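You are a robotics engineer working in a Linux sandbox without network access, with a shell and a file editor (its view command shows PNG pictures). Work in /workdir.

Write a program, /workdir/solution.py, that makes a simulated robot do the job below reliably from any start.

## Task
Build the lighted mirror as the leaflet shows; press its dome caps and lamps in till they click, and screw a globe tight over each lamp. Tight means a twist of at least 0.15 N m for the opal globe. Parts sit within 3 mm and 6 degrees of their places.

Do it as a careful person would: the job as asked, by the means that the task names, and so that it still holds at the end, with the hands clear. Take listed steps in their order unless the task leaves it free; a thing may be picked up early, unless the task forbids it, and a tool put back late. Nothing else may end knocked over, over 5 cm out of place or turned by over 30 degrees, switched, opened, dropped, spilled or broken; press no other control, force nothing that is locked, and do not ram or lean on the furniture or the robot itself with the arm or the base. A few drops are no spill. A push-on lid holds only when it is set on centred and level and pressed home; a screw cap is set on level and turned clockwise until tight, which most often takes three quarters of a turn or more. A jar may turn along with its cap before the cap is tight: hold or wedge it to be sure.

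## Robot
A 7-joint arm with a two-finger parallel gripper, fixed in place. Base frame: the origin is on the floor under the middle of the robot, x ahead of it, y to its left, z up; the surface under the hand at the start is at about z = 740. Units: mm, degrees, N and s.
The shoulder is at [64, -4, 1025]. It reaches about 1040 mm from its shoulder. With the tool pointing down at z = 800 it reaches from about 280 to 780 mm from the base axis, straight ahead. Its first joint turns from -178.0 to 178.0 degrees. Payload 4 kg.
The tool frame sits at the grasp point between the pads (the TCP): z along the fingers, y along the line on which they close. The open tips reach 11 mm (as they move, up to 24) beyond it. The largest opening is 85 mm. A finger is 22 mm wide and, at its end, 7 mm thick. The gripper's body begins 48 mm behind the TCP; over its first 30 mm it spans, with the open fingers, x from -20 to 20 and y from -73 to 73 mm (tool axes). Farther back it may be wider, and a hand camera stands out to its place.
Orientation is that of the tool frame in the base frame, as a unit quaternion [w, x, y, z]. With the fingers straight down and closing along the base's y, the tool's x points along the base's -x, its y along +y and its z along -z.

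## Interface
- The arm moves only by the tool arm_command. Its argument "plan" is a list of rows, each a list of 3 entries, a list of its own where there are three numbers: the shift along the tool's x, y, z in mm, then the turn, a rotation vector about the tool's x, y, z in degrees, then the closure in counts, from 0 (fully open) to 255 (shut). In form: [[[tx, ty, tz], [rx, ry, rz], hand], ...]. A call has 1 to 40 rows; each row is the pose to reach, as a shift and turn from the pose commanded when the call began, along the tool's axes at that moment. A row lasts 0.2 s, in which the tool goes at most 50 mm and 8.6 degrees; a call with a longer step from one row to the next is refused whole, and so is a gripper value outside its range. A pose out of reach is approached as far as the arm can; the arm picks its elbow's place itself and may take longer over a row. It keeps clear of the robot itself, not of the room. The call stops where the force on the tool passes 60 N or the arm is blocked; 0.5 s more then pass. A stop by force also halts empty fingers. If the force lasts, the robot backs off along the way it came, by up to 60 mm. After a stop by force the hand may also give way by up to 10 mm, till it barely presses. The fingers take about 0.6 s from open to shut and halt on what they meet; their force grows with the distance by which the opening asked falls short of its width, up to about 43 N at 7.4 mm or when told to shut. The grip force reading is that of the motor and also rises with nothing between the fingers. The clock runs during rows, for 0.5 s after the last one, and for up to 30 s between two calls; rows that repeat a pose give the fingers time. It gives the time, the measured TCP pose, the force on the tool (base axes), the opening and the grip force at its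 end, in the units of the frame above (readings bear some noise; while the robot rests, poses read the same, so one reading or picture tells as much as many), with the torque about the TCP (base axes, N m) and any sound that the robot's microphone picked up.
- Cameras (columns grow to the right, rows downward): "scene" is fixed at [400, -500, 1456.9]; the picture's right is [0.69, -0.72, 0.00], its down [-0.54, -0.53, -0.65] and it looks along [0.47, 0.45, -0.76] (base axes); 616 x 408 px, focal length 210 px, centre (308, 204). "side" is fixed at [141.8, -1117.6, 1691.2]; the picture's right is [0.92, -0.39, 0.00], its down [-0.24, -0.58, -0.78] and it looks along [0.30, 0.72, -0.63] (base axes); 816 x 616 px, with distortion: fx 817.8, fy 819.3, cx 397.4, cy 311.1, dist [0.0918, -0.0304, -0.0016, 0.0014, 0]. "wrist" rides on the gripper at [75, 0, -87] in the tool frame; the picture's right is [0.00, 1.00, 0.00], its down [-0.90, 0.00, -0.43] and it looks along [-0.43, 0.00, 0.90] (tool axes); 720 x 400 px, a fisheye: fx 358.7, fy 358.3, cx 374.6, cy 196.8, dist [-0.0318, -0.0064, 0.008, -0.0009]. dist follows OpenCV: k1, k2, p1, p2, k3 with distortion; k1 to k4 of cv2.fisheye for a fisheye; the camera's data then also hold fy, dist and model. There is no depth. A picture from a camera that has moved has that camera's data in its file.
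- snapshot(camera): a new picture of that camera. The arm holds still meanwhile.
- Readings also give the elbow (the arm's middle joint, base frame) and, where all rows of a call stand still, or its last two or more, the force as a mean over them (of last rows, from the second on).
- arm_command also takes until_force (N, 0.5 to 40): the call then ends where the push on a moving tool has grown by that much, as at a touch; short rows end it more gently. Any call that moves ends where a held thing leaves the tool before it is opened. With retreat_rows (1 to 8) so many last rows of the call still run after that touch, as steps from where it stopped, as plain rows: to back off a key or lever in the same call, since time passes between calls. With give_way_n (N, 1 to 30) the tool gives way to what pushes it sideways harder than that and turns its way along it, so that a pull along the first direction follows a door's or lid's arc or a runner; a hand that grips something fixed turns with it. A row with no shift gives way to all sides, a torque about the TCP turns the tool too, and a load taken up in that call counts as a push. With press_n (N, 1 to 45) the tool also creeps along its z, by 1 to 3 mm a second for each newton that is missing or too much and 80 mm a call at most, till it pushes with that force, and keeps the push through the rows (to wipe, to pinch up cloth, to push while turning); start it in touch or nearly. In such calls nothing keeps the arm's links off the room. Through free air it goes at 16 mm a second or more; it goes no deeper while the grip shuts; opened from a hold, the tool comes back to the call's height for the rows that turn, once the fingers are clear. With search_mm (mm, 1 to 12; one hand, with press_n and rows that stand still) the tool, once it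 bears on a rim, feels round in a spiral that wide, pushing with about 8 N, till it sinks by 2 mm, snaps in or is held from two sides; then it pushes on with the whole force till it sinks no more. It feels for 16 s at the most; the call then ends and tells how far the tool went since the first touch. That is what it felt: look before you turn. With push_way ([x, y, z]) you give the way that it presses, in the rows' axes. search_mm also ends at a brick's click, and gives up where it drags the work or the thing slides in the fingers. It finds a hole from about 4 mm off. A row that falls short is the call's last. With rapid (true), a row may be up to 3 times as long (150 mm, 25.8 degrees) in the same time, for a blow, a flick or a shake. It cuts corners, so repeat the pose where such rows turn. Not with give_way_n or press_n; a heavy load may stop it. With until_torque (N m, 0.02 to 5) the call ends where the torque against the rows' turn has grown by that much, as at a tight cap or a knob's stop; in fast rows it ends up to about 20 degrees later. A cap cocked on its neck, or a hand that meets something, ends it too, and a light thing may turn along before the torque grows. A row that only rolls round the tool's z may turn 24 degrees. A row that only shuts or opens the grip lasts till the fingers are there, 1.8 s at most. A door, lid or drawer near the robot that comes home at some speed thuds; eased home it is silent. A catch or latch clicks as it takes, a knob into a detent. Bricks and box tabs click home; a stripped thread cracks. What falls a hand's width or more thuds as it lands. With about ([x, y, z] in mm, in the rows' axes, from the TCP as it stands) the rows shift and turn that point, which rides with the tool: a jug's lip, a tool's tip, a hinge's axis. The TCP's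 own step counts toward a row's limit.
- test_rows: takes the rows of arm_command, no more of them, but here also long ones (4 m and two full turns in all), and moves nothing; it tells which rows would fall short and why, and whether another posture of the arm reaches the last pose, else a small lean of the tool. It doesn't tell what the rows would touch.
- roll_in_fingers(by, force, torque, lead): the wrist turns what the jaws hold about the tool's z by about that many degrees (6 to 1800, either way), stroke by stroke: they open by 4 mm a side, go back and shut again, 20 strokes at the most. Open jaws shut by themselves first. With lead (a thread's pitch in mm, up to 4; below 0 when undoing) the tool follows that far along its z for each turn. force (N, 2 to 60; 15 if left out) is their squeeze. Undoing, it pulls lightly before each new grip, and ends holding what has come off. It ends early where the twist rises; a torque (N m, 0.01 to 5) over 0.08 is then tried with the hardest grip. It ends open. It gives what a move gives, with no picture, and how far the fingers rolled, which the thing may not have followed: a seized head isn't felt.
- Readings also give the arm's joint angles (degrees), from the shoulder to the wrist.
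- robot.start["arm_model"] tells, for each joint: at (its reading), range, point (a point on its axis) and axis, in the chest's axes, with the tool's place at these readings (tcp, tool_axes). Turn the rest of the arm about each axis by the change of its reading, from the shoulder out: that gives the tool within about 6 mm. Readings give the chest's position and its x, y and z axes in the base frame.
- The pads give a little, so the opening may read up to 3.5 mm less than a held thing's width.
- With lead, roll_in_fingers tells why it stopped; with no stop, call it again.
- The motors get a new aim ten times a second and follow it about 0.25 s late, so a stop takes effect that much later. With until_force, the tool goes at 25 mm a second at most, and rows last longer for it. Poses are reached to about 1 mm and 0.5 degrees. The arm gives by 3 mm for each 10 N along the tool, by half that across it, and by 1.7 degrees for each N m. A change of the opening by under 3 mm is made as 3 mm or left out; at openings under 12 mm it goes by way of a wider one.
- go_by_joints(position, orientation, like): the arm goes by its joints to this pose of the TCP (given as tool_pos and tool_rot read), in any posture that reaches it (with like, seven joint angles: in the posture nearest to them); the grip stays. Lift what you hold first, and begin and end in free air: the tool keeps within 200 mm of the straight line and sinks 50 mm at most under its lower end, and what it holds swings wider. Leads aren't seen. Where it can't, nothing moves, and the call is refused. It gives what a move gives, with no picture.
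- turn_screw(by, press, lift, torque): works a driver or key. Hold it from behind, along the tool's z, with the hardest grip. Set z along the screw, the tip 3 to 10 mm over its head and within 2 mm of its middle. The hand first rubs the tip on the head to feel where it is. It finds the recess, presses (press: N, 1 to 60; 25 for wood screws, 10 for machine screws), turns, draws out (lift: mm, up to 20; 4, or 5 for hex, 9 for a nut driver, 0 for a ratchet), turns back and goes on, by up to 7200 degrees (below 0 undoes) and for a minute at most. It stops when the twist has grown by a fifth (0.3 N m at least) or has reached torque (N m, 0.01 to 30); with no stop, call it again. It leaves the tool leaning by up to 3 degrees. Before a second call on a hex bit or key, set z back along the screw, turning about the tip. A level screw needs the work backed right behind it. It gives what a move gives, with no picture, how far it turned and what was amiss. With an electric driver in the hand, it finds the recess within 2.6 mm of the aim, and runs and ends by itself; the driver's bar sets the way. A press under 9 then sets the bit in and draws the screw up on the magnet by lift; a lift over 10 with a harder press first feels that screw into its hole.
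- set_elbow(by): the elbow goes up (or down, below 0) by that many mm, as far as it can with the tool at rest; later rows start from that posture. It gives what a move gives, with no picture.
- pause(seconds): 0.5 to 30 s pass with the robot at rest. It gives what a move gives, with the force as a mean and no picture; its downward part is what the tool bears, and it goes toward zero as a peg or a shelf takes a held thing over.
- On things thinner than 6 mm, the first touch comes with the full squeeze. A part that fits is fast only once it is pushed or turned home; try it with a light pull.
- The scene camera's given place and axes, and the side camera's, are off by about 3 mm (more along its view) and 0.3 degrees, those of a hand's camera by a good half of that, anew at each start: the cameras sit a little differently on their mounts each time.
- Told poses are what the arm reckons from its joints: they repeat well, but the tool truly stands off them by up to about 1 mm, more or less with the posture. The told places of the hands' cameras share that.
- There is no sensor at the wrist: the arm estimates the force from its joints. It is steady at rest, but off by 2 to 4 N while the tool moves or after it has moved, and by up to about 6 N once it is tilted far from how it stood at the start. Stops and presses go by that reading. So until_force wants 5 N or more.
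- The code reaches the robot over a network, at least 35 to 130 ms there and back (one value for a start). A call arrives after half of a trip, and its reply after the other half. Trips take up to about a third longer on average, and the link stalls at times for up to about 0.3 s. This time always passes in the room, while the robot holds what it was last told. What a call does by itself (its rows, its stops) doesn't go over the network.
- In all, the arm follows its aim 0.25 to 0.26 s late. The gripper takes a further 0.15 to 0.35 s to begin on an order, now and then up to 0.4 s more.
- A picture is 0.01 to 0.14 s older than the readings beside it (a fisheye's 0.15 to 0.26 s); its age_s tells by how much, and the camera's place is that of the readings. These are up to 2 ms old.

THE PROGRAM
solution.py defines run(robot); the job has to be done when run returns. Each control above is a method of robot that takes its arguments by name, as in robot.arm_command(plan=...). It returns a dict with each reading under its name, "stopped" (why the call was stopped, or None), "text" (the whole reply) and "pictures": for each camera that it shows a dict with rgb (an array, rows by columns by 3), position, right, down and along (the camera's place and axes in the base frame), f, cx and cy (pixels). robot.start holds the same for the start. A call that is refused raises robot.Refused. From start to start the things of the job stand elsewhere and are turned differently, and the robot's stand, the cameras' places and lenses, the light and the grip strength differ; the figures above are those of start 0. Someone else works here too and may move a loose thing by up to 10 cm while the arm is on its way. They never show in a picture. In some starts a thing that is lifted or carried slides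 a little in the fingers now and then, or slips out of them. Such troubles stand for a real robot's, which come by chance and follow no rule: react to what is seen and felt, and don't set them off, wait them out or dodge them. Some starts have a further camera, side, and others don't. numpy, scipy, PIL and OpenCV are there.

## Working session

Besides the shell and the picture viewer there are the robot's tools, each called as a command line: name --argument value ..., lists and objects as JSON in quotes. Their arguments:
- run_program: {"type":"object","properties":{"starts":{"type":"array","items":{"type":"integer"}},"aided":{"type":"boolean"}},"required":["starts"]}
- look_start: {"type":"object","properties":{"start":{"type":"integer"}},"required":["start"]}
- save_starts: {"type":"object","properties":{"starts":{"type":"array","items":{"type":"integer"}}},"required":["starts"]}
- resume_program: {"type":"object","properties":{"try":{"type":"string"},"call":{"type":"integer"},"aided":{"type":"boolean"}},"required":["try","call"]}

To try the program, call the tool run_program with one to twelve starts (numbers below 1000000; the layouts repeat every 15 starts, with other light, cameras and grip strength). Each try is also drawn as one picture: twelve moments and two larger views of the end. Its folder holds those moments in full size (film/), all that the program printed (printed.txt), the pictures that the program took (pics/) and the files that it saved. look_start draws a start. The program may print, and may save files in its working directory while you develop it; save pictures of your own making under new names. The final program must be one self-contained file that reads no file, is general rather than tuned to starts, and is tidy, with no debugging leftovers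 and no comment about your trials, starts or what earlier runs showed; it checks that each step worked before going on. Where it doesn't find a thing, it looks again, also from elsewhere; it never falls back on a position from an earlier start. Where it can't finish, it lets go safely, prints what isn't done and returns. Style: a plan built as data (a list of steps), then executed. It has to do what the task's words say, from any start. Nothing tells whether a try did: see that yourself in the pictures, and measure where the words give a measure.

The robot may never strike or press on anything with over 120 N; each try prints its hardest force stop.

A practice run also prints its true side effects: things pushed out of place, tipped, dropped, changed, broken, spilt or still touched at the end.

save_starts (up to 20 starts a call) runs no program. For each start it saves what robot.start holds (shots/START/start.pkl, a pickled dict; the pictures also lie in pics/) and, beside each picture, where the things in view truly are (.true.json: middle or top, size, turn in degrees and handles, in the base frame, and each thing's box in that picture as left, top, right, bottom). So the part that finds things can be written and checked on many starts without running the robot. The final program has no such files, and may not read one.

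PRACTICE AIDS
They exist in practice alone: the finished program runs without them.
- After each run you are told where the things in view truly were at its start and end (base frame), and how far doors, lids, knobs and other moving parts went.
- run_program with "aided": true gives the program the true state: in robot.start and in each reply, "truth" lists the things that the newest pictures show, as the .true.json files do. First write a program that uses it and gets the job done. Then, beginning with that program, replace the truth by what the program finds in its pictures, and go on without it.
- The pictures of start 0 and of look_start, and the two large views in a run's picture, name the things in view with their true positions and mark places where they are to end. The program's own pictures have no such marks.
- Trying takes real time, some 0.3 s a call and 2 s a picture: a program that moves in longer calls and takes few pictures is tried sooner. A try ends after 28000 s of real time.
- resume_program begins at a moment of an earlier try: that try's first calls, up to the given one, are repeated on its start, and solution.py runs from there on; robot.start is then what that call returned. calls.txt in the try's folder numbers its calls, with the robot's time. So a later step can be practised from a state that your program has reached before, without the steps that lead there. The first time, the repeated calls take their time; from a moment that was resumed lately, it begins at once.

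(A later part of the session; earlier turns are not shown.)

```bash
cd /workdir && cat src/25_fitting.py src/30_things.py
```

```text
# ---------------------------------------------------------------- fitting shapes to pictures

RED, BLUE = 0, 2


@dataclass
class Edged:
    """A convex piece whose outline shows as a step in one colour: inside brighter (1), darker (-1) or either (0)."""
    points: np.ndarray
    channel: int
    sign: int
    straight: bool = True
    of_hand: bool = False


def outline(view, points, straight):
    """Points on the outline of a convex body under the camera, and its outward direction in the picture."""
    rays = points - view.eye
    corners = points[cv2.convexHull((rays[:, :2] / -rays[:, 2:]).astype(np.float32), returnPoints=False)[:, 0]]
    sides = np.roll(corners, -1, 0) - corners
    lengths = np.linalg.norm(sides, axis=1)
    spacing = norm(rays.mean(0)) / 150
    counts = np.maximum(1, np.round(lengths / spacing).astype(int)) if straight else (lengths < 5).astype(int)
    side = np.repeat(np.arange(len(corners)), counts)
    share = np.concatenate([(np.arange(n) + 0.5) / max(n, 1) for n in counts])
    marks = corners[side] + sides[side] * share[:, None]
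    along = view.project(marks + 0.01 * sides[side]) - view.project(marks)
    return marks, along[:, ::-1] * [-1, 1] / (np.linalg.norm(along, axis=1, keepdims=True) + 1e-12)


def find_edges(view, piece, pose, reach):
    """Looks across the outline for its step. Gives the marks that found one, where, their normals, and how many looked."""
    marks, normals = outline(view, apply(pose, piece.points), piece.straight)
    offsets = np.arange(-reach - 2, reach + 2.1, 0.5)
    pixels = view.project(marks)[:, None] + offsets[:, None] * normals[:, None]
    seen = (sample(view.clear, pixels).min(1) > 0) | piece.of_hand
    profile = sample(view.rgb[..., piece.channel].astype(np.float32), pixels)
    step = -ndimage.gaussian_filter1d(profile, 1.6, order=1) / (np.median(profile, 1, keepdims=True) + 20)
    step = step * piece.sign if piece.sign else np.abs(step)
    best = (step * (1 - 0.4 * (offsets / offsets[-1]) ** 2))[:, 2:-2].argmax(1) + 2
    before, peak, after = (step[np.arange(len(marks)), best + i] for i in (-1, 0, 1))
    good = seen & (peak > 0.018) & (peak >= before) & (peak >= after)
    offset = offsets[best] + 0.25 * (after - before) / np.maximum(2 * peak - before - after, 1e-9)
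    found = view.project(marks) + offset[:, None] * normals
    return apply(inverse(pose), marks[good]), found[good], normals[good], int(seen.sum())


def fit_edges(views, pieces, guess, slack, reaches=(6, 3, 2)):
    """The pose that lays the pieces' outlines on the pictures, and the share of outline that then fits.

    slack tells how far the thing may be from the guess, along and about its own axes.
    """
    six = np.zeros(6)
    for reach in reaches:
        edges = []
        for view in views:
            marks, found, normals, looked = zip(*(find_edges(view, p, guess @ nudge(six), reach) for p in pieces))
            edges.append((view, np.concatenate(marks), np.concatenate(found), np.concatenate(normals), sum(looked)))

        def misses(values):
            pose = guess @ nudge(values)
            return np.concatenate([((view.project(apply(pose, marks)) - found) * normals).sum(1)
                                   for view, marks, found, normals, _ in edges])

        def costs(values):
            miss = misses(values)
            return np.concatenate([miss / np.sqrt(1 + (3 * miss / reach) ** 2), values / slack])

        six = least_squares(costs, six, x_scale=slack, max_nfev=12).x
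    return guess @ nudge(six), np.sum(np.abs(misses(six)) < 1) / max(sum(e[4] for e in edges), 60)


def calibrate(views):
    """Corrects the camera's place on the hand from where the pads appear; in the mean picture only they stand out."""
    first = views[0]
    view = View(first.camera, np.mean([v.rgb for v in views], 0).astype(np.uint8), first.tool, first.width)
    pieces = [Edged(pad, RED, -1, of_hand=True) for pad in pads(view.width)]
    guesses = [view.tool @ shift(x, y, z) for x in (-2, 2) for y in (-3, 0, 3) for z in (-5, 0, 5)]
    pose, fit = max((fit_edges([view], pieces, guess, np.array([3, 3, 3, 0.02, 0.02, 0.02]), (10, 6, 3, 2))
                     for guess in guesses), key=lambda result: result[1])
    if fit < 0.4:
        raise Trouble("the camera does not show the fingers")
    view.camera.mount = shift(*(inverse(pose) @ view.tool)[:3, 3]) @ view.camera.mount


@dataclass
class Painted:
    """A small thing as it looks: convex pieces in one tint, with flat marks (corners, normal) in yellow."""
    pieces: list
    tint: tuple
    marks: list = ()
    shiny: bool = False


class Patch:
    """The piece of a picture round a point, to be compared with drawings of a small thing."""

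    FINE = 4

    def __init__(self, view, shape, point, radius):
        self.view, self.shape = view, shape
        half = math.ceil(radius * view.camera.focal[0] / norm(point - view.eye))
        self.size = 2 * half
        self.corner = np.round(view.project(point)) - half
        pixels = np.dstack(np.meshgrid(np.arange(self.size), np.arange(self.size))) + self.corner
        self.clear = sample(view.clear, pixels)[..., None].astype(np.float32)
        self.tint = sample(view.tint, pixels)
        if shape.shiny:
            self.tint[(sample(view.rgb[..., RED], pixels) > 225) | (self.tint[..., 1] < shape.tint[1])] = shape.tint
        # What is unlike the wood may be another thing, so leaving it uncovered costs only so much.
        strength = np.linalg.norm(self.tint, axis=-1, keepdims=True)
        self.behind = self.tint * np.maximum(1 - 0.15 / (strength + 1e-6), 0)

    def draw(self, pose):
        """How much of each pixel the thing covers, and how much its marks do."""
        def fill(points, value):
            pixels = ((self.view.project(apply(pose, points)) - self.corner + 0.5) * self.FINE - 0.5) * 16
            cv2.fillConvexPoly(canvas, cv2.convexHull(np.round(pixels).astype(np.int32)), value, shift=4)

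        canvas = np.zeros((self.size * self.FINE, self.size * self.FINE, 2), np.uint8)
        eye = apply(inverse(pose), self.view.eye)
        for piece in self.shape.pieces:
            fill(piece, (255, 0))
        for corners, normal in self.shape.marks:
            if np.dot(eye - corners[0], normal) > 0:
                fill(corners, (255, 255))
        cover = cv2.resize(canvas, (self.size, self.size), interpolation=cv2.INTER_AREA).astype(np.float32) / 255
        cover = cv2.GaussianBlur(cover, (0, 0), 0.9)
        return cover[..., :1], cover[..., 1:]

    def surroundings(self, pose):
        """The tint behind the thing, carried in from just outside its outline."""
        hidden = ndimage.binary_dilation(self.draw(pose)[0][..., 0] > 0.3, iterations=4) | (self.clear[..., 0] == 0)
        nearest = ndimage.distance_transform_edt(hidden, return_distances=False, return_indices=True)
        return self.tint[nearest[0], nearest[1]]

    def misses(self, pose, blur):
        cover, marks = self.draw(pose)
        drawn = (1 - cover) * self.behind + (cover - marks) * np.float32(self.shape.tint) + marks * np.float32(YELLOW)
        return cv2.GaussianBlur((drawn - self.tint) * self.clear, (0, 0), blur).ravel()

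    def likeness(self, pose):
        """The share of the drawing that the picture bears out, less the share of its border that looks the same."""
        cover, clear = self.draw(pose)[0][..., 0], self.clear[..., 0] > 0
        inside = clear & (cover > 0.8)
        border = clear & (cover < 0.02) & ndimage.binary_dilation(cover > 0.02, iterations=3)
        limit = 0.07 + 0.25 * abs(self.shape.tint[1])
        fits = np.linalg.norm(self.misses(pose, 0.7).reshape(self.size, self.size, 2), axis=-1) < limit
        same = np.linalg.norm(self.tint - self.shape.tint, axis=-1) < limit
        return (fits & inside).sum() / max(inside.sum(), 40) - 0.6 * (same & border).sum() / max(border.sum(), 1)


def misfit(patches, pose, blur):
    return sum(float(np.sum(patch.misses(pose, blur) ** 2)) for patch in patches)


def fit_drawing(patches, guess, axes, slack, blurs):
    """The pose at which the drawings match the patches best; one step is taken at each blur.

    slack tells how far the thing may be from the guess, along and about the given axes.
    """
    six, slack, inner = np.zeros(6), np.asarray(slack, float), inverse(axes) @ guess
    free = np.flatnonzero(slack)
    for blur in blurs:
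        def misses(values):
            return np.concatenate([patch.misses(axes @ nudge(values) @ inner, blur) for patch in patches])

        steps = np.array([0.3, 0.3, 0.3, 1.5, 1.5, 2.5]) * max(1, blur / 1.5)
        slopes = np.column_stack([(misses(six + step) - misses(six - step)) / (2 * step.sum())
                                  for step in np.diag(steps)[free]])
        pull = 0.3 / slack[free] ** 2
        six[free] -= np.linalg.solve(slopes.T @ slopes + np.diag(pull), slopes.T @ misses(six) + pull * six[free])
    return axes @ nudge(six) @ inner
# ---------------------------------------------------------------- the things of the job

FRAME_BODY = Edged(np.vstack([slab(np.subtract(FRAME_HALF, inset), z) for inset, z in
                              ((4, 0), (1.2, 1.2), (0, 4), (0, 18), (1.2, 20.8), (4, FRAME_TOP))]), BLUE, 1)
FRAME_PANEL = Edged(slab(PANEL_HALF, FRAME_TOP), BLUE, -1)
FRAME_RINGS = [Edged(turned_shape((16.1, FRAME_TOP), (16.1, 24.2), (8, SOCKET_TOP), count=48) + (*at, 0), BLUE, -1,
                     straight=False) for at in SOCKETS]
PANE_GLASS = Edged(slab(PANE_HALF, 0, PANE_THICK), RED, 0)
PANE_BOSS = turned_shape((BOSS_RADIUS, 0), (BOSS_RADIUS, BOSS_TOP)) + (BOSS_AT, 0, 0)
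PANE_POINTS = dotted([PANE_GLASS.points], 8)
BOARD_EDGE = Edged(slab(BOARD_HALF, BOARD_TOP), RED, 1)
RACK_BODY = Edged(slab(RACK_HALF, BOARD_TOP, RACK_TOP), BLUE, 1)


@dataclass(eq=False)
class Kind:
    """A kind of small part. Its axes: z from the middle of its foot toward its top."""
    name: str
    look: Painted
    middle: float       # height of its middle over the foot
    radius: float       # of a ball round the middle that holds it
    contacts: np.ndarray  # where pads can bear on it from the side
    rests: tuple        # tilts at which it lies still, the handiest first
    pitches: tuple      # range of the hand's pitch in which it can be put in
    spins: int          # in how many ways round it goes in
    entry: float        # how far above its seat it first meets the pin or socket
    bare: float         # how much of it, from the foot up, the fingers must leave free
    hover: float        # how far above its seat it is clear to move sideways
    give: tuple         # how far gripping may move it, along and about its axes (y is the line of closing)

    @cached_property
    def points(self):
        return np.vstack(self.look.pieces)

    def lying(self, centre, heading, tilt):
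        """The pose with the middle at centre and the top leaning away from heading."""
        return flat_pose(*centre, heading) @ rot_y(-tilt) @ shift(0, 0, -self.middle)


def on_axis(low, high):
    return np.array([(0, 0, z) for z in np.linspace(low, high, 17)])


CAP = Kind("dome cap",
           Painted([turned_shape((7.9, 0), (7.9, 5), (7.5, 9), (6, 11.5), (3.5, 13.2), (1, 14))], GOLD, shiny=True),
           middle=7.0, radius=11.0, contacts=on_axis(1, 9), rests=(0, 90, 180), pitches=(-16, 16), spins=24,
           entry=8.0, bare=0.8, hover=22.0, give=())
LAMP = Kind("capsule lamp",
            Painted([turned_shape((7.12, 10), (7.12, 29.6), (5, 31.7)), box((-6.05, 6.05), (-2.7, 2.7), (0, 10))], WHITE,
                    [(apply(rot_z(a), box((7.12,), (-1.63, 1.63), (z - 1.86, z + 1.86))), rot_z(a)[:3, 0])
                     for a in range(0, 360, 60) for z in (14.6, 20.1, 25.6)]),
            middle=17.0, radius=18.0, contacts=on_axis(12, 29), rests=(90,), pitches=(-46, -15), spins=2,
            entry=8.0, bare=9.0, hover=24.0, give=(0, 0, 3, 0, 0, 30))
GLOBE = Kind("opal globe",
             Painted([turned_shape(*[(21.5 * math.sin(a), 24.5 + 21.5 * math.cos(a))
                                     for a in np.radians(np.arange(0, 141, 10))], count=36),
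                      turned_shape((12.5, 0), (12.5, 9))], WHITE),
             middle=24.5, radius=27.5, contacts=box((-5, 0, 5), (-5, 0, 5), (18.5, 24.5, 30.5)), rests=(0, 67),
             pitches=(-3, 3), spins=24, entry=7.0, bare=9.0, hover=46.0, give=(3, 0, 0, 0, 0, 0))


@dataclass(eq=False)
class Part:
    kind: Kind
    pose: np.ndarray
    likeness: float = 1.0

    @property
    def centre(self):
        return apply(self.pose, (0, 0, self.kind.middle))

    @property
    def points(self):
        return apply(self.pose, self.kind.points)

    @property
    def bulk(self):
        """Flat-topped bodies that cover it. Low parts count as higher, so that no finger is planned onto one."""
        if self.kind is not GLOBE:
            return [self.points + 6 * UP]
        return [np.vstack([self.points[:, :2].T, np.full(len(self.points), self.centre[2] + 10)]).T] + [
            turned_shape(ring) + self.centre for ring in ((19.5, 16), (15, 22))]

    @property
    def tilt(self):
        return angle_between(self.pose[:3, 2], UP)

    def axes(self, side=None):
        """Axes at the middle with z along the part, and y toward side or else level."""
        z = self.pose[:3, 2]
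        if side is None:
            side = np.cross(UP, z) if abs(z[2]) < 0.99 else self.pose[:3, 1]
        x = np.cross(side, z) / norm(np.cross(side, z))
        axes = shift(*self.centre)
        axes[:3, :3] = np.column_stack([x, np.cross(z, x), z])
        return axes

    def overlaps(self, other):
        return norm(self.centre - other.centre) < 0.36 * (self.kind.radius + other.kind.radius)


def hole_evidence(views, pose):
    """Over 0 where a cap's dark hole shows at the foot of this pose, below 0 where it should and doesn't."""
    evidence = 0
    for view in views:
        if angle_between(view.eye - pose[:3, 3], -pose[:3, 2]) < 60:
            hole, face = (view.at(view.rgb[..., RED], apply(pose, turned_shape((r, 0)))) for r in (1.0, 5.3))
            evidence += 1 if np.median(hole) < 0.65 * np.percentile(face, 30) else -1
    return np.sign(evidence)


def refine(view, part, axes, slack):
    """Fits a part whose pose is nearly known; slack is along and about the given axes."""
    kind = part.kind
    patch = Patch(view, kind.look, part.centre, kind.radius + 10)
    rolls = (0, -20, 20, -40, 40) if slack[5] > 20 else (0,)
    pose = min((fit_drawing([patch], part.pose @ rot_z(roll), axes, slack, (4, 3, 2, 1.2, 0.8)) for roll in rolls),
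               key=lambda pose: misfit([patch], pose, 0.7) + 0.002 * norm(turn_of(inverse(pose) @ part.pose)))
    patch.behind = patch.surroundings(pose)
    pose = fit_drawing([patch], pose, axes, np.minimum(slack, (1, 1, 1, 2, 2, 5)), (1.2, 0.8))
    return Part(kind, pose, patch.likeness(pose))


def measure(kind, views, centre):
    """Finds how a part lies near centre by trying the ways in which it can."""
    patches = [Patch(view, kind.look, centre, kind.radius + 12) for view in views]

    def best(poses, count, blur):
        return sorted(poses, key=lambda pose: misfit(patches, pose, blur))[:count]

    def fitted(pose, blurs):
        lies = abs(pose[2, 2]) < 0.9
        slack = 4, 6, 6, 20 * lies, (6 if kind is LAMP else 0) * lies, 30 * (kind is LAMP)
        return fit_drawing(patches, pose, Part(kind, pose).axes(), slack, blurs)

    def cost(pose):
        bias = 0.3 ** hole_evidence(views, pose) if kind is CAP else 1
        return misfit(patches, pose, 0.7) * bias * (1 if pose[2, 2] > 0.9 else 1.3 if kind is CAP else 1.1)

    poses = []
    for tilt in kind.rests:
        if poses:
            centre = Part(kind, poses[0]).centre
        slides = (-8, 0, 8) if kind is LAMP else (0,)
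        guesses = [kind.lying(centre, heading, tilt) @ shift(0, 0, slide)
                   for heading in (range(0, 360, 20) if tilt % 180 else [0]) for slide in slides]
        poses += [fitted(pose, (4, 4, 3, 2, 1.5)) for pose in best(guesses, 3, 1.5 if poses else 4)]
    if kind is LAMP:
        poses = best([pose @ flip @ rot_z(roll) for pose in poses for roll in range(0, 180, 15)
                      for flip in (np.eye(4), shift(0, 0, 41) @ rot_x(180))], 4, 1.5)
    pose = min((fitted(pose, (2, 1.2, 0.7, 0.7)) for pose in poses), key=cost)
    return Part(kind, pose, float(np.mean([patch.likeness(pose) for patch in patches])))
```

```bash
cd /workdir && cat src/35_table.py
```

```text
# ---------------------------------------------------------------- the table seen from above

def nearness(tints, tint, radius):
    """1 where tints are this tint, falling to 0 beyond radius."""
    return np.clip(1.5 - np.linalg.norm(tints[..., :2] - np.float32(tint), axis=-1) / radius, 0, 1)


def whiteness(tints):
    return nearness(tints, WHITE, 0.12) * np.clip((tints[..., 2] - 0.55) / 0.2, 0, 1)


def woodness(tints):
    return nearness(tints, (0, 0), 0.1) * (tints[..., 2] > 0)


def spots_of(kind, chart, tints, region, count):
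    """The cells of a chart at which its tints best show a lone spot of this kind's colour and size."""
    if kind is CAP:
        return chart.blobs(np.clip(-tints[..., 1] / 0.3, 0, 1) * region, 8, count)
    if kind is LAMP:
        return chart.blobs(cv2.morphologyEx(whiteness(tints), cv2.MORPH_CLOSE, disc(2)) * region, 9, count)
    return chart.blobs(whiteness(tints) * region, 20, count)


def disc(radius):
    return (np.hypot(*np.mgrid[-radius:radius + 1, -radius:radius + 1]) <= radius + 0.3).astype(np.uint8)


class Chart:
    """A grid laid on the table."""

    def __init__(self, origin, xs, ys, cell):
        self.origin, self.low, self.cell = origin, np.array([xs[0], ys[0]]), cell
        self.to_local = inverse(origin)
        self.level = origin[2, 3]
        xy = np.dstack(np.meshgrid(np.arange(*xs, cell), np.arange(*ys, cell), indexing="ij"))
        self.shape = xy.shape[:2]
        self.ground = apply(origin, np.dstack([xy, np.zeros(self.shape)]))

    def cells(self, points):
        return (apply(self.to_local, points)[..., :2] - self.low) / self.cell

    def at(self, layer, points):
        cells = np.clip(np.rint(self.cells(points)).astype(int), 0, np.subtract(self.shape, 1))
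        return layer[cells[..., 0], cells[..., 1]]

    def footprint(self, points, margin=0):
        mask = np.zeros(self.shape, np.uint8)
        corners = np.round(self.cells(points)[:, ::-1] * 16).astype(np.int32)
        cv2.fillConvexPoly(mask, cv2.convexHull(corners), 1, shift=4)
        return (cv2.dilate(mask, disc(round(margin / self.cell))) if margin else mask) > 0

    def mosaic(self, views, heights):
        """Tint and light at these heights over each cell, mostly from the steepest views; 0 where none shows it."""
        points = self.ground + UP * np.asarray(heights)[..., None]
        total, weights = 0, 0
        for view in views:
            pixels, rays = view.project(points), view.eye - points
            weight = np.maximum(rays[..., 2] / np.linalg.norm(rays, axis=-1), 0) ** 12 * sample(view.clear, pixels)
            total = total + sample(np.dstack([view.tint, view.light]), pixels) * weight[..., None]
            weights = weights + weight
        return (total / np.where(weights > 1e-5, weights, np.inf)[..., None]).astype(np.float32)

    def find_box(self, inside, outside, half, yaws, band=20, rim=10):
        """The box best filled by one layer along its edge and by another round it: its pose and a score up to 1."""
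        def mean(layer, kernel):
            return cv2.filter2D(layer.astype(np.float32), -1, kernel / kernel.sum(), borderType=cv2.BORDER_CONSTANT)

        reach = math.ceil((math.hypot(*half) + rim) / self.cell)
        x, y = np.mgrid[-reach:reach + 1, -reach:reach + 1] * self.cell
        found = []
        for yaw in yaws:
            cos, sin = math.cos(math.radians(yaw)), math.sin(math.radians(yaw))
            out = np.maximum(np.abs(x * cos + y * sin) - half[0], np.abs(y * cos - x * sin) - half[1])
            score = mean(inside, (out < 0) & (out > -band)) + mean(outside, (out > 0) & (out < rim)) - 1
            found.append((float(score.max()), yaw, np.unravel_index(score.argmax(), self.shape)))
        score, yaw, cell = max(found)
        return flat_pose(*self.ground[cell], bearing(self.origin[:3, 0]) + yaw), score

    def blobs(self, layer, radius, count):
        """The places where layer best shows a lone spot of this radius."""
        inner = cv2.GaussianBlur(layer.astype(np.float32), (0, 0), 0.6 * radius / self.cell)
        score = inner - 0.7 * cv2.GaussianBlur(inner, (0, 0), 1.5 * radius / self.cell)
        peaks = np.argwhere((score >= cv2.dilate(score, disc(round(radius / self.cell)))) & (score > 0.17))
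        return sorted(map(tuple, peaks), key=lambda cell: -score[cell])[:count]


def levelled(pose, z=None):
    return flat_pose(*pose[:2, 3], pose[2, 3] if z is None else z, bearing(pose[:3, 0]))


def nearest_views(views, point, count):
    return sorted((v for v in views if v.at(v.clear, [point])[0]), key=lambda v: norm(v.eye - point))[:count]


def spot_frame(views, shoulder):
    """Roughly where the frame lies, with x away from the robot; None if the pictures do not show it."""
    chart = Chart(shift(0, 0, TABLE_GUESS), (-100, 1100), (-900, 900), 4.0)
    pink = nearness(chart.mosaic(views, FRAME_TOP), PINK, 0.12)
    pose, score = chart.find_box(pink, 1 - pink, FRAME_HALF, range(-90, 90, 3), band=25, rim=14)
    if score < 0.45:
        return None
    return pose if np.dot(pose[:3, 0], pose[:3, 3] - shoulder) > 0 else pose @ rot_z(180)


class Table:
    """What is where on the table."""

    def __init__(self, frame):
        self.chart = Chart(levelled(frame), (-420, 480), (-740, 740), 2.0)
        self.frame = frame
        self.pane = self.board = self.ribs = self.rack = self.leaflet = self.inland = None
        self.pane_home = False
        self.loose, self.seated = [], {}
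        self.clutter = np.zeros(self.chart.shape, np.float32)

    # -- heights

    def heap(self, bodies):
        """A chart of the heights of convex bodies, each taken as high as its top."""
        heights = np.zeros(self.chart.shape, np.float32)
        for body in bodies:
            covered = self.chart.footprint(body)
            heights[covered] = np.maximum(heights[covered], body[:, 2].max() - self.chart.level)
        return heights

    def flat_things(self):
        things = [(self.frame, slab(FRAME_HALF, FRAME_TOP)), (self.pane, PANE_GLASS.points),
                  (self.board, BOARD_EDGE.points), (self.rack, BOARD_EDGE.points + (RACK_TO_TRAY, 0, 0))]
        return [apply(pose, points) for pose, points in things if pose is not None]

    def fittings(self):
        things = [(self.pane, PANE_BOSS), (self.rack, RACK_BODY.points),
                  (self.frame, box((-118, -102), (-24, 24), (40,)))]
        things += [(self.frame, turned_shape((radius, top)) + (*at, 0))
                   for at in SOCKETS for radius, top in ((16.1, 24.2), (9.5, SOCKET_TOP))]
        things += [(self.ribs, slab(RIB_HALF, RIB_TOP) + (x, 0, 0)) for x in (-RIB_AT, RIB_AT)]
        things += [(self.rack, turned_shape((8.5, 14.5)) + (RACK_TO_TRAY + x, y, 0)) for x, y in PEGS]
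        return [apply(pose, points) for pose, points in things if pose is not None]

    def floor(self):
        return self.heap(self.flat_things())

    def seated_parts(self):
        return [Part(kind, self.frame @ pose) for (kind, _), pose in self.seated.items()]

    def relief(self, but=None):
        """The heights of everything but one part."""
        parts = [body for part in self.loose + self.seated_parts() if part is not but for body in part.bulk]
        return Relief(self.chart, np.maximum(self.heap(self.flat_things() + self.fittings() + parts), self.clutter))

    def grounded(self, part):
        """The part's pose with a small error in height taken out, so that it rests on what is under it."""
        gap = (part.points[:, 2] - self.chart.level - self.chart.at(self.floor(), part.points)).min()
        return raised(part.pose, -np.clip(gap, -2, 4))

    def move_frame(self, frame):
        self.frame = levelled(frame, self.chart.level)
        if self.pane_home:
            self.pane = self.frame @ shift(0, 0, FRAME_TOP)

    def leaflet_bodies(self):
        """Points on the leaflet's foot plate and on the sheet that leans back from its front."""
        if self.leaflet is None:
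            return []
        depth, width = LEAFLET_HALF
        across, front = np.linspace(-width, width, 9), self.leaflet @ shift(-depth, 0, 0)
        return [apply(front, box(np.linspace(0, 2 * depth, 9), across, (0,))),
                apply(front @ rot_y(LEAFLET_LEAN), box((0,), across, np.linspace(0, LEAFLET_LENGTH, 9)))]

    # -- reading the pictures

    def fit_frame(self, views, held=()):
        """The frame's pose in these pictures, and the share of its outline that fits."""
        covers = [part.points for part in self.seated_parts()] + list(held)
        pieces = [FRAME_BODY] + FRAME_RINGS + ([] if self.pane_home else [FRAME_PANEL])
        slack = np.array([4, 4, 2, 0.3, 0.3, 2])
        return fit_edges([view.without(covers) for view in views], pieces, self.frame, slack, (8, 4, 2, 2))

    def read(self, views, wanted):
        """Finds everything anew in pictures of the whole table; wanted tells how many parts of each kind lie loose."""
        chart = self.chart
        wood, high = woodness(chart.mosaic(views, 0)), chart.mosaic(views, 20)
        top = self.find_top(wood)
        self.read_frame(views, high)
        free = top & ~chart.footprint(apply(self.frame, slab(FRAME_HALF, 0)), 2)
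        if self.leaflet is None:
            pose, score = chart.find_box((1 - wood) * free, wood, (50, LEAFLET_HALF[1]), range(-12, 13), band=50)
            self.leaflet = pose @ shift(LEAFLET_HALF[0] - 50, 0, 0) if score > 0.3 else None
        views = [view.without(self.leaflet_bodies()) for view in views]
        stand = self.leaflet_heights()
        self.read_pane_and_rack(views, high, top & (stand == 0))
        floor = self.floor()
        near = chart.mosaic(views, floor + 7)
        cloth = cv2.morphologyEx((top & (near[..., 0] < -0.27)).astype(np.uint8), cv2.MORPH_OPEN, disc(2)) > 0
        walls = ndimage.maximum_filter1d(top, 61, axis=0, origin=-30) == 0     # none on the robot's side
        self.inland = cv2.erode(top.astype(np.uint8), disc(35)) > 0
        self.clutter = np.maximum.reduce([stand, 45.0 * cloth, 600.0 * walls]).astype(np.float32)
        self.loose = []
        free = (cv2.erode(top.astype(np.uint8), disc(8)) > 0) & (near[..., 2] > 0) & (self.clutter == 0)
        free &= cv2.dilate(self.heap(self.fittings() + ([] if self.pane_home else self.flat_things()[1:2])), disc(1)) < 17
        self.read_parts(views, wanted, floor, free, near)
        for part in self.loose:
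            free &= ~chart.footprint(part.points, 10)
        odd = free & (cv2.dilate(floor, disc(4)) < 12) & (nearness(near, (0, 0), 0.16) < 0.3)
        odd = cv2.morphologyEx(odd.astype(np.uint8), cv2.MORPH_OPEN, disc(2))
        self.clutter = np.maximum(self.clutter, odd * (floor + 22))

    @staticmethod
    def find_top(wood):
        labels, _ = ndimage.label(cv2.morphologyEx((wood > 0.5).astype(np.uint8), cv2.MORPH_OPEN, disc(4)))
        sizes = np.bincount(labels.ravel())
        cells = np.argwhere((labels > 0) & (sizes[labels] > 0.15 * sizes[1:].max()))
        return cv2.fillConvexPoly(np.zeros(wood.shape, np.uint8), cv2.convexHull(cells[:, ::-1].copy()), 1) > 0

    def leaflet_heights(self):
        if self.leaflet is None:
            return np.zeros(self.chart.shape)
        x, y, _ = np.moveaxis(apply(inverse(self.leaflet), self.chart.ground), -1, 0)
        lean = math.radians(LEAFLET_LEAN)
        heights = np.clip((x + LEAFLET_HALF[0]) / math.tan(lean) + 5, 5, LEAFLET_LENGTH * math.cos(lean) + 5)
        return heights * ((np.abs(x) < LEAFLET_HALF[0] + 2) & (np.abs(y) < LEAFLET_HALF[1]))

    def read_frame(self, views, tints):
        pink = nearness(tints, PINK, 0.12)
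        rough, score = self.chart.find_box(pink, 1 - pink, FRAME_HALF, range(-40, 41, 2), band=25)
        if score < 0.4:
            raise Trouble("the frame is not in sight")
        near = nearest_views(views, rough[:3, 3], 3)
        switch = box((-110,), (-16, -12, 12, 16), (FRAME_TOP,))
        self.frame = min((rough, rough @ rot_z(180)),
                         key=lambda pose: np.mean([v.at(v.rgb[..., RED], apply(pose, switch)) for v in near]))
        self.move_frame(self.fit_frame(near)[0])

    def read_pane_and_rack(self, views, tints, region):
        chart = self.chart
        if not self.pane_home:
            plain = np.maximum(woodness(tints), nearness(tints, PINK, 0.07))
            grey = (1 - plain) * (tints[..., 0] > -0.27) * region
            rough, score = chart.find_box(grey, plain, PANE_HALF, range(-90, 90, 3), band=40)
            if score < 0.4:
                raise Trouble("the pane is not in sight")
            self.pane = self.fit_pane(nearest_views(views, rough[:3, 3], 3), raised(rough, RIB_TOP), 8)[0]
        if self.ribs is None:
            self.ribs = levelled(self.pane, chart.level)
            near = nearest_views(views, self.pane[:3, 3], 2)
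            guesses = [self.ribs @ shift(x, y, 0) for x in (-16, 0, 16) for y in range(-48, 49, 16)]
            pose, fit = max((fit_edges(near, [BOARD_EDGE], guess, np.array([9, 9, 0.3, 0.05, 0.05, 3]), (9, 4, 2))
                             for guess in guesses), key=lambda result: result[1])
            self.board = levelled(pose, chart.level) if fit > 0.3 else None
        rough, score = chart.find_box(whiteness(tints) * region, woodness(tints), RACK_HALF, range(-30, 31, 2))
        if score > 0.35:
            pose, _ = fit_edges(nearest_views(views, rough[:3, 3], 3),
                                [RACK_BODY, Edged(BOARD_EDGE.points + (RACK_TO_TRAY, 0, 0), RED, 1)], rough,
                                np.array([4, 4, 0.5, 0.05, 0.05, 2]), (5, 3, 2))
            self.rack = levelled(pose, chart.level)

    @staticmethod
    def fit_pane(views, guess, slack=5.0):
        """The pane's pose and the share of its outline that fits. Height and tilt change only on good evidence."""
        (flat, flat_fit), (free, free_fit) = (
            fit_edges(views, [PANE_GLASS], guess, np.array([slack, slack, dz, tilt, tilt, 3]), (14, 8, 4, 2, 2))
            for dz, tilt in ((0.02, 0.01), (slack, 2)))
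        return (free, free_fit) if free_fit > flat_fit + 0.2 else (flat, flat_fit)

    def read_parts(self, views, wanted, floor, free, near):
        """Tries the spots in each kind's colour, big parts first, and keeps those that look most like that kind."""
        chart = self.chart
        for kind, tints in ((GLOBE, chart.mosaic(views, floor + 24)), (LAMP, near), (CAP, near)):
            relief, found = self.relief(), []
            for part in self.loose + self.seated_parts():
                free = free & ~chart.footprint(part.points, 4)
            for cell in spots_of(kind, chart, tints, free, 3 * wanted[kind]):
                centre = chart.ground[cell] + UP * (floor[cell] + (24 if kind is GLOBE else 7))
                near_views = nearest_views([v for v in views if relief.shows(v.eye, centre)], centre, 3)
                if near_views and sum(part.likeness > 0.7 for part in found) < wanted[kind]:
                    part = measure(kind, self.uncluttered(near_views, centre), centre)
                    if part.likeness > 0.35 and norm(part.centre - centre) < kind.radius:
                        found.append(part)
                        found = [p for p in found if not any(p.overlaps(q) and p.likeness < q.likeness for q in found)]
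            self.loose += sorted(found, key=lambda part: -part.likeness)[:wanted[kind]]

    def measure_again(self, part, views):
        """The part as close pictures show it; where it fits badly, the spots of its colour near by are tried too."""
        views = self.uncluttered(views, part.centre)
        found = [measure(part.kind, views, part.centre)]
        if found[0].likeness < 0.8:
            chart = Chart(shift(*part.centre), (-50, 50), (-50, 50), 2.0)
            cells = spots_of(part.kind, chart, chart.mosaic(views, 0), 1, 2)
            found += [measure(part.kind, views, chart.ground[cell]) for cell in cells]
        others = [other for other in self.loose + self.seated_parts() if other is not part]
        return max(found, key=lambda seen: seen.likeness - any(seen.overlaps(other) for other in others))

    def uncluttered(self, views, centre):
        """The views without the pale things that might be taken for a piece of the part at centre."""
        bodies = self.leaflet_bodies() + [part.points for part in self.loose + self.seated_parts()
                                          if part.kind is GLOBE and norm(part.centre - centre) > 22]
        if self.rack is not None:
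            bodies.append(apply(self.rack, dotted([RACK_BODY.points], 12)))
        return [view.without(bodies) for view in views]


class Relief:
    """The heights of things on the table, to keep the hand clear of them."""

    def __init__(self, chart, heights):
        self.chart, self.heights = chart, heights + np.float32(chart.level)
        self.grown = {0: self.heights}

    def at(self, points, margin=0):
        """The height of the highest thing within margin of each point."""
        cells = round(margin / self.chart.cell)
        if cells not in self.grown:
            self.grown[cells] = cv2.dilate(self.heights, disc(cells))
        return self.chart.at(self.grown[cells], points)

    def shows(self, eye, point):
        """Whether nothing stands between the eye and a small thing."""
        ray = point + (eye - point) * np.linspace(0.03, 1, 80)[:, None]
        return bool(np.all(ray[:, 2] > self.at(ray) - 3))

    def lack(self, poses, points, margin):
        """By how much each pose would have to rise for these points of it to clear everything."""
        placed = np.einsum("nij,kj->nki", poses[:, :3, :3], points) + poses[:, None, :3, 3]
        return (self.at(placed, margin) - placed[..., 2]).max(1)

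    def hand_lack(self, poses, width, margin):
        tips, rest = hand_points(round(width))
        return np.maximum(self.lack(poses, tips, margin), self.lack(poses, rest, margin + 4) + 3)
```

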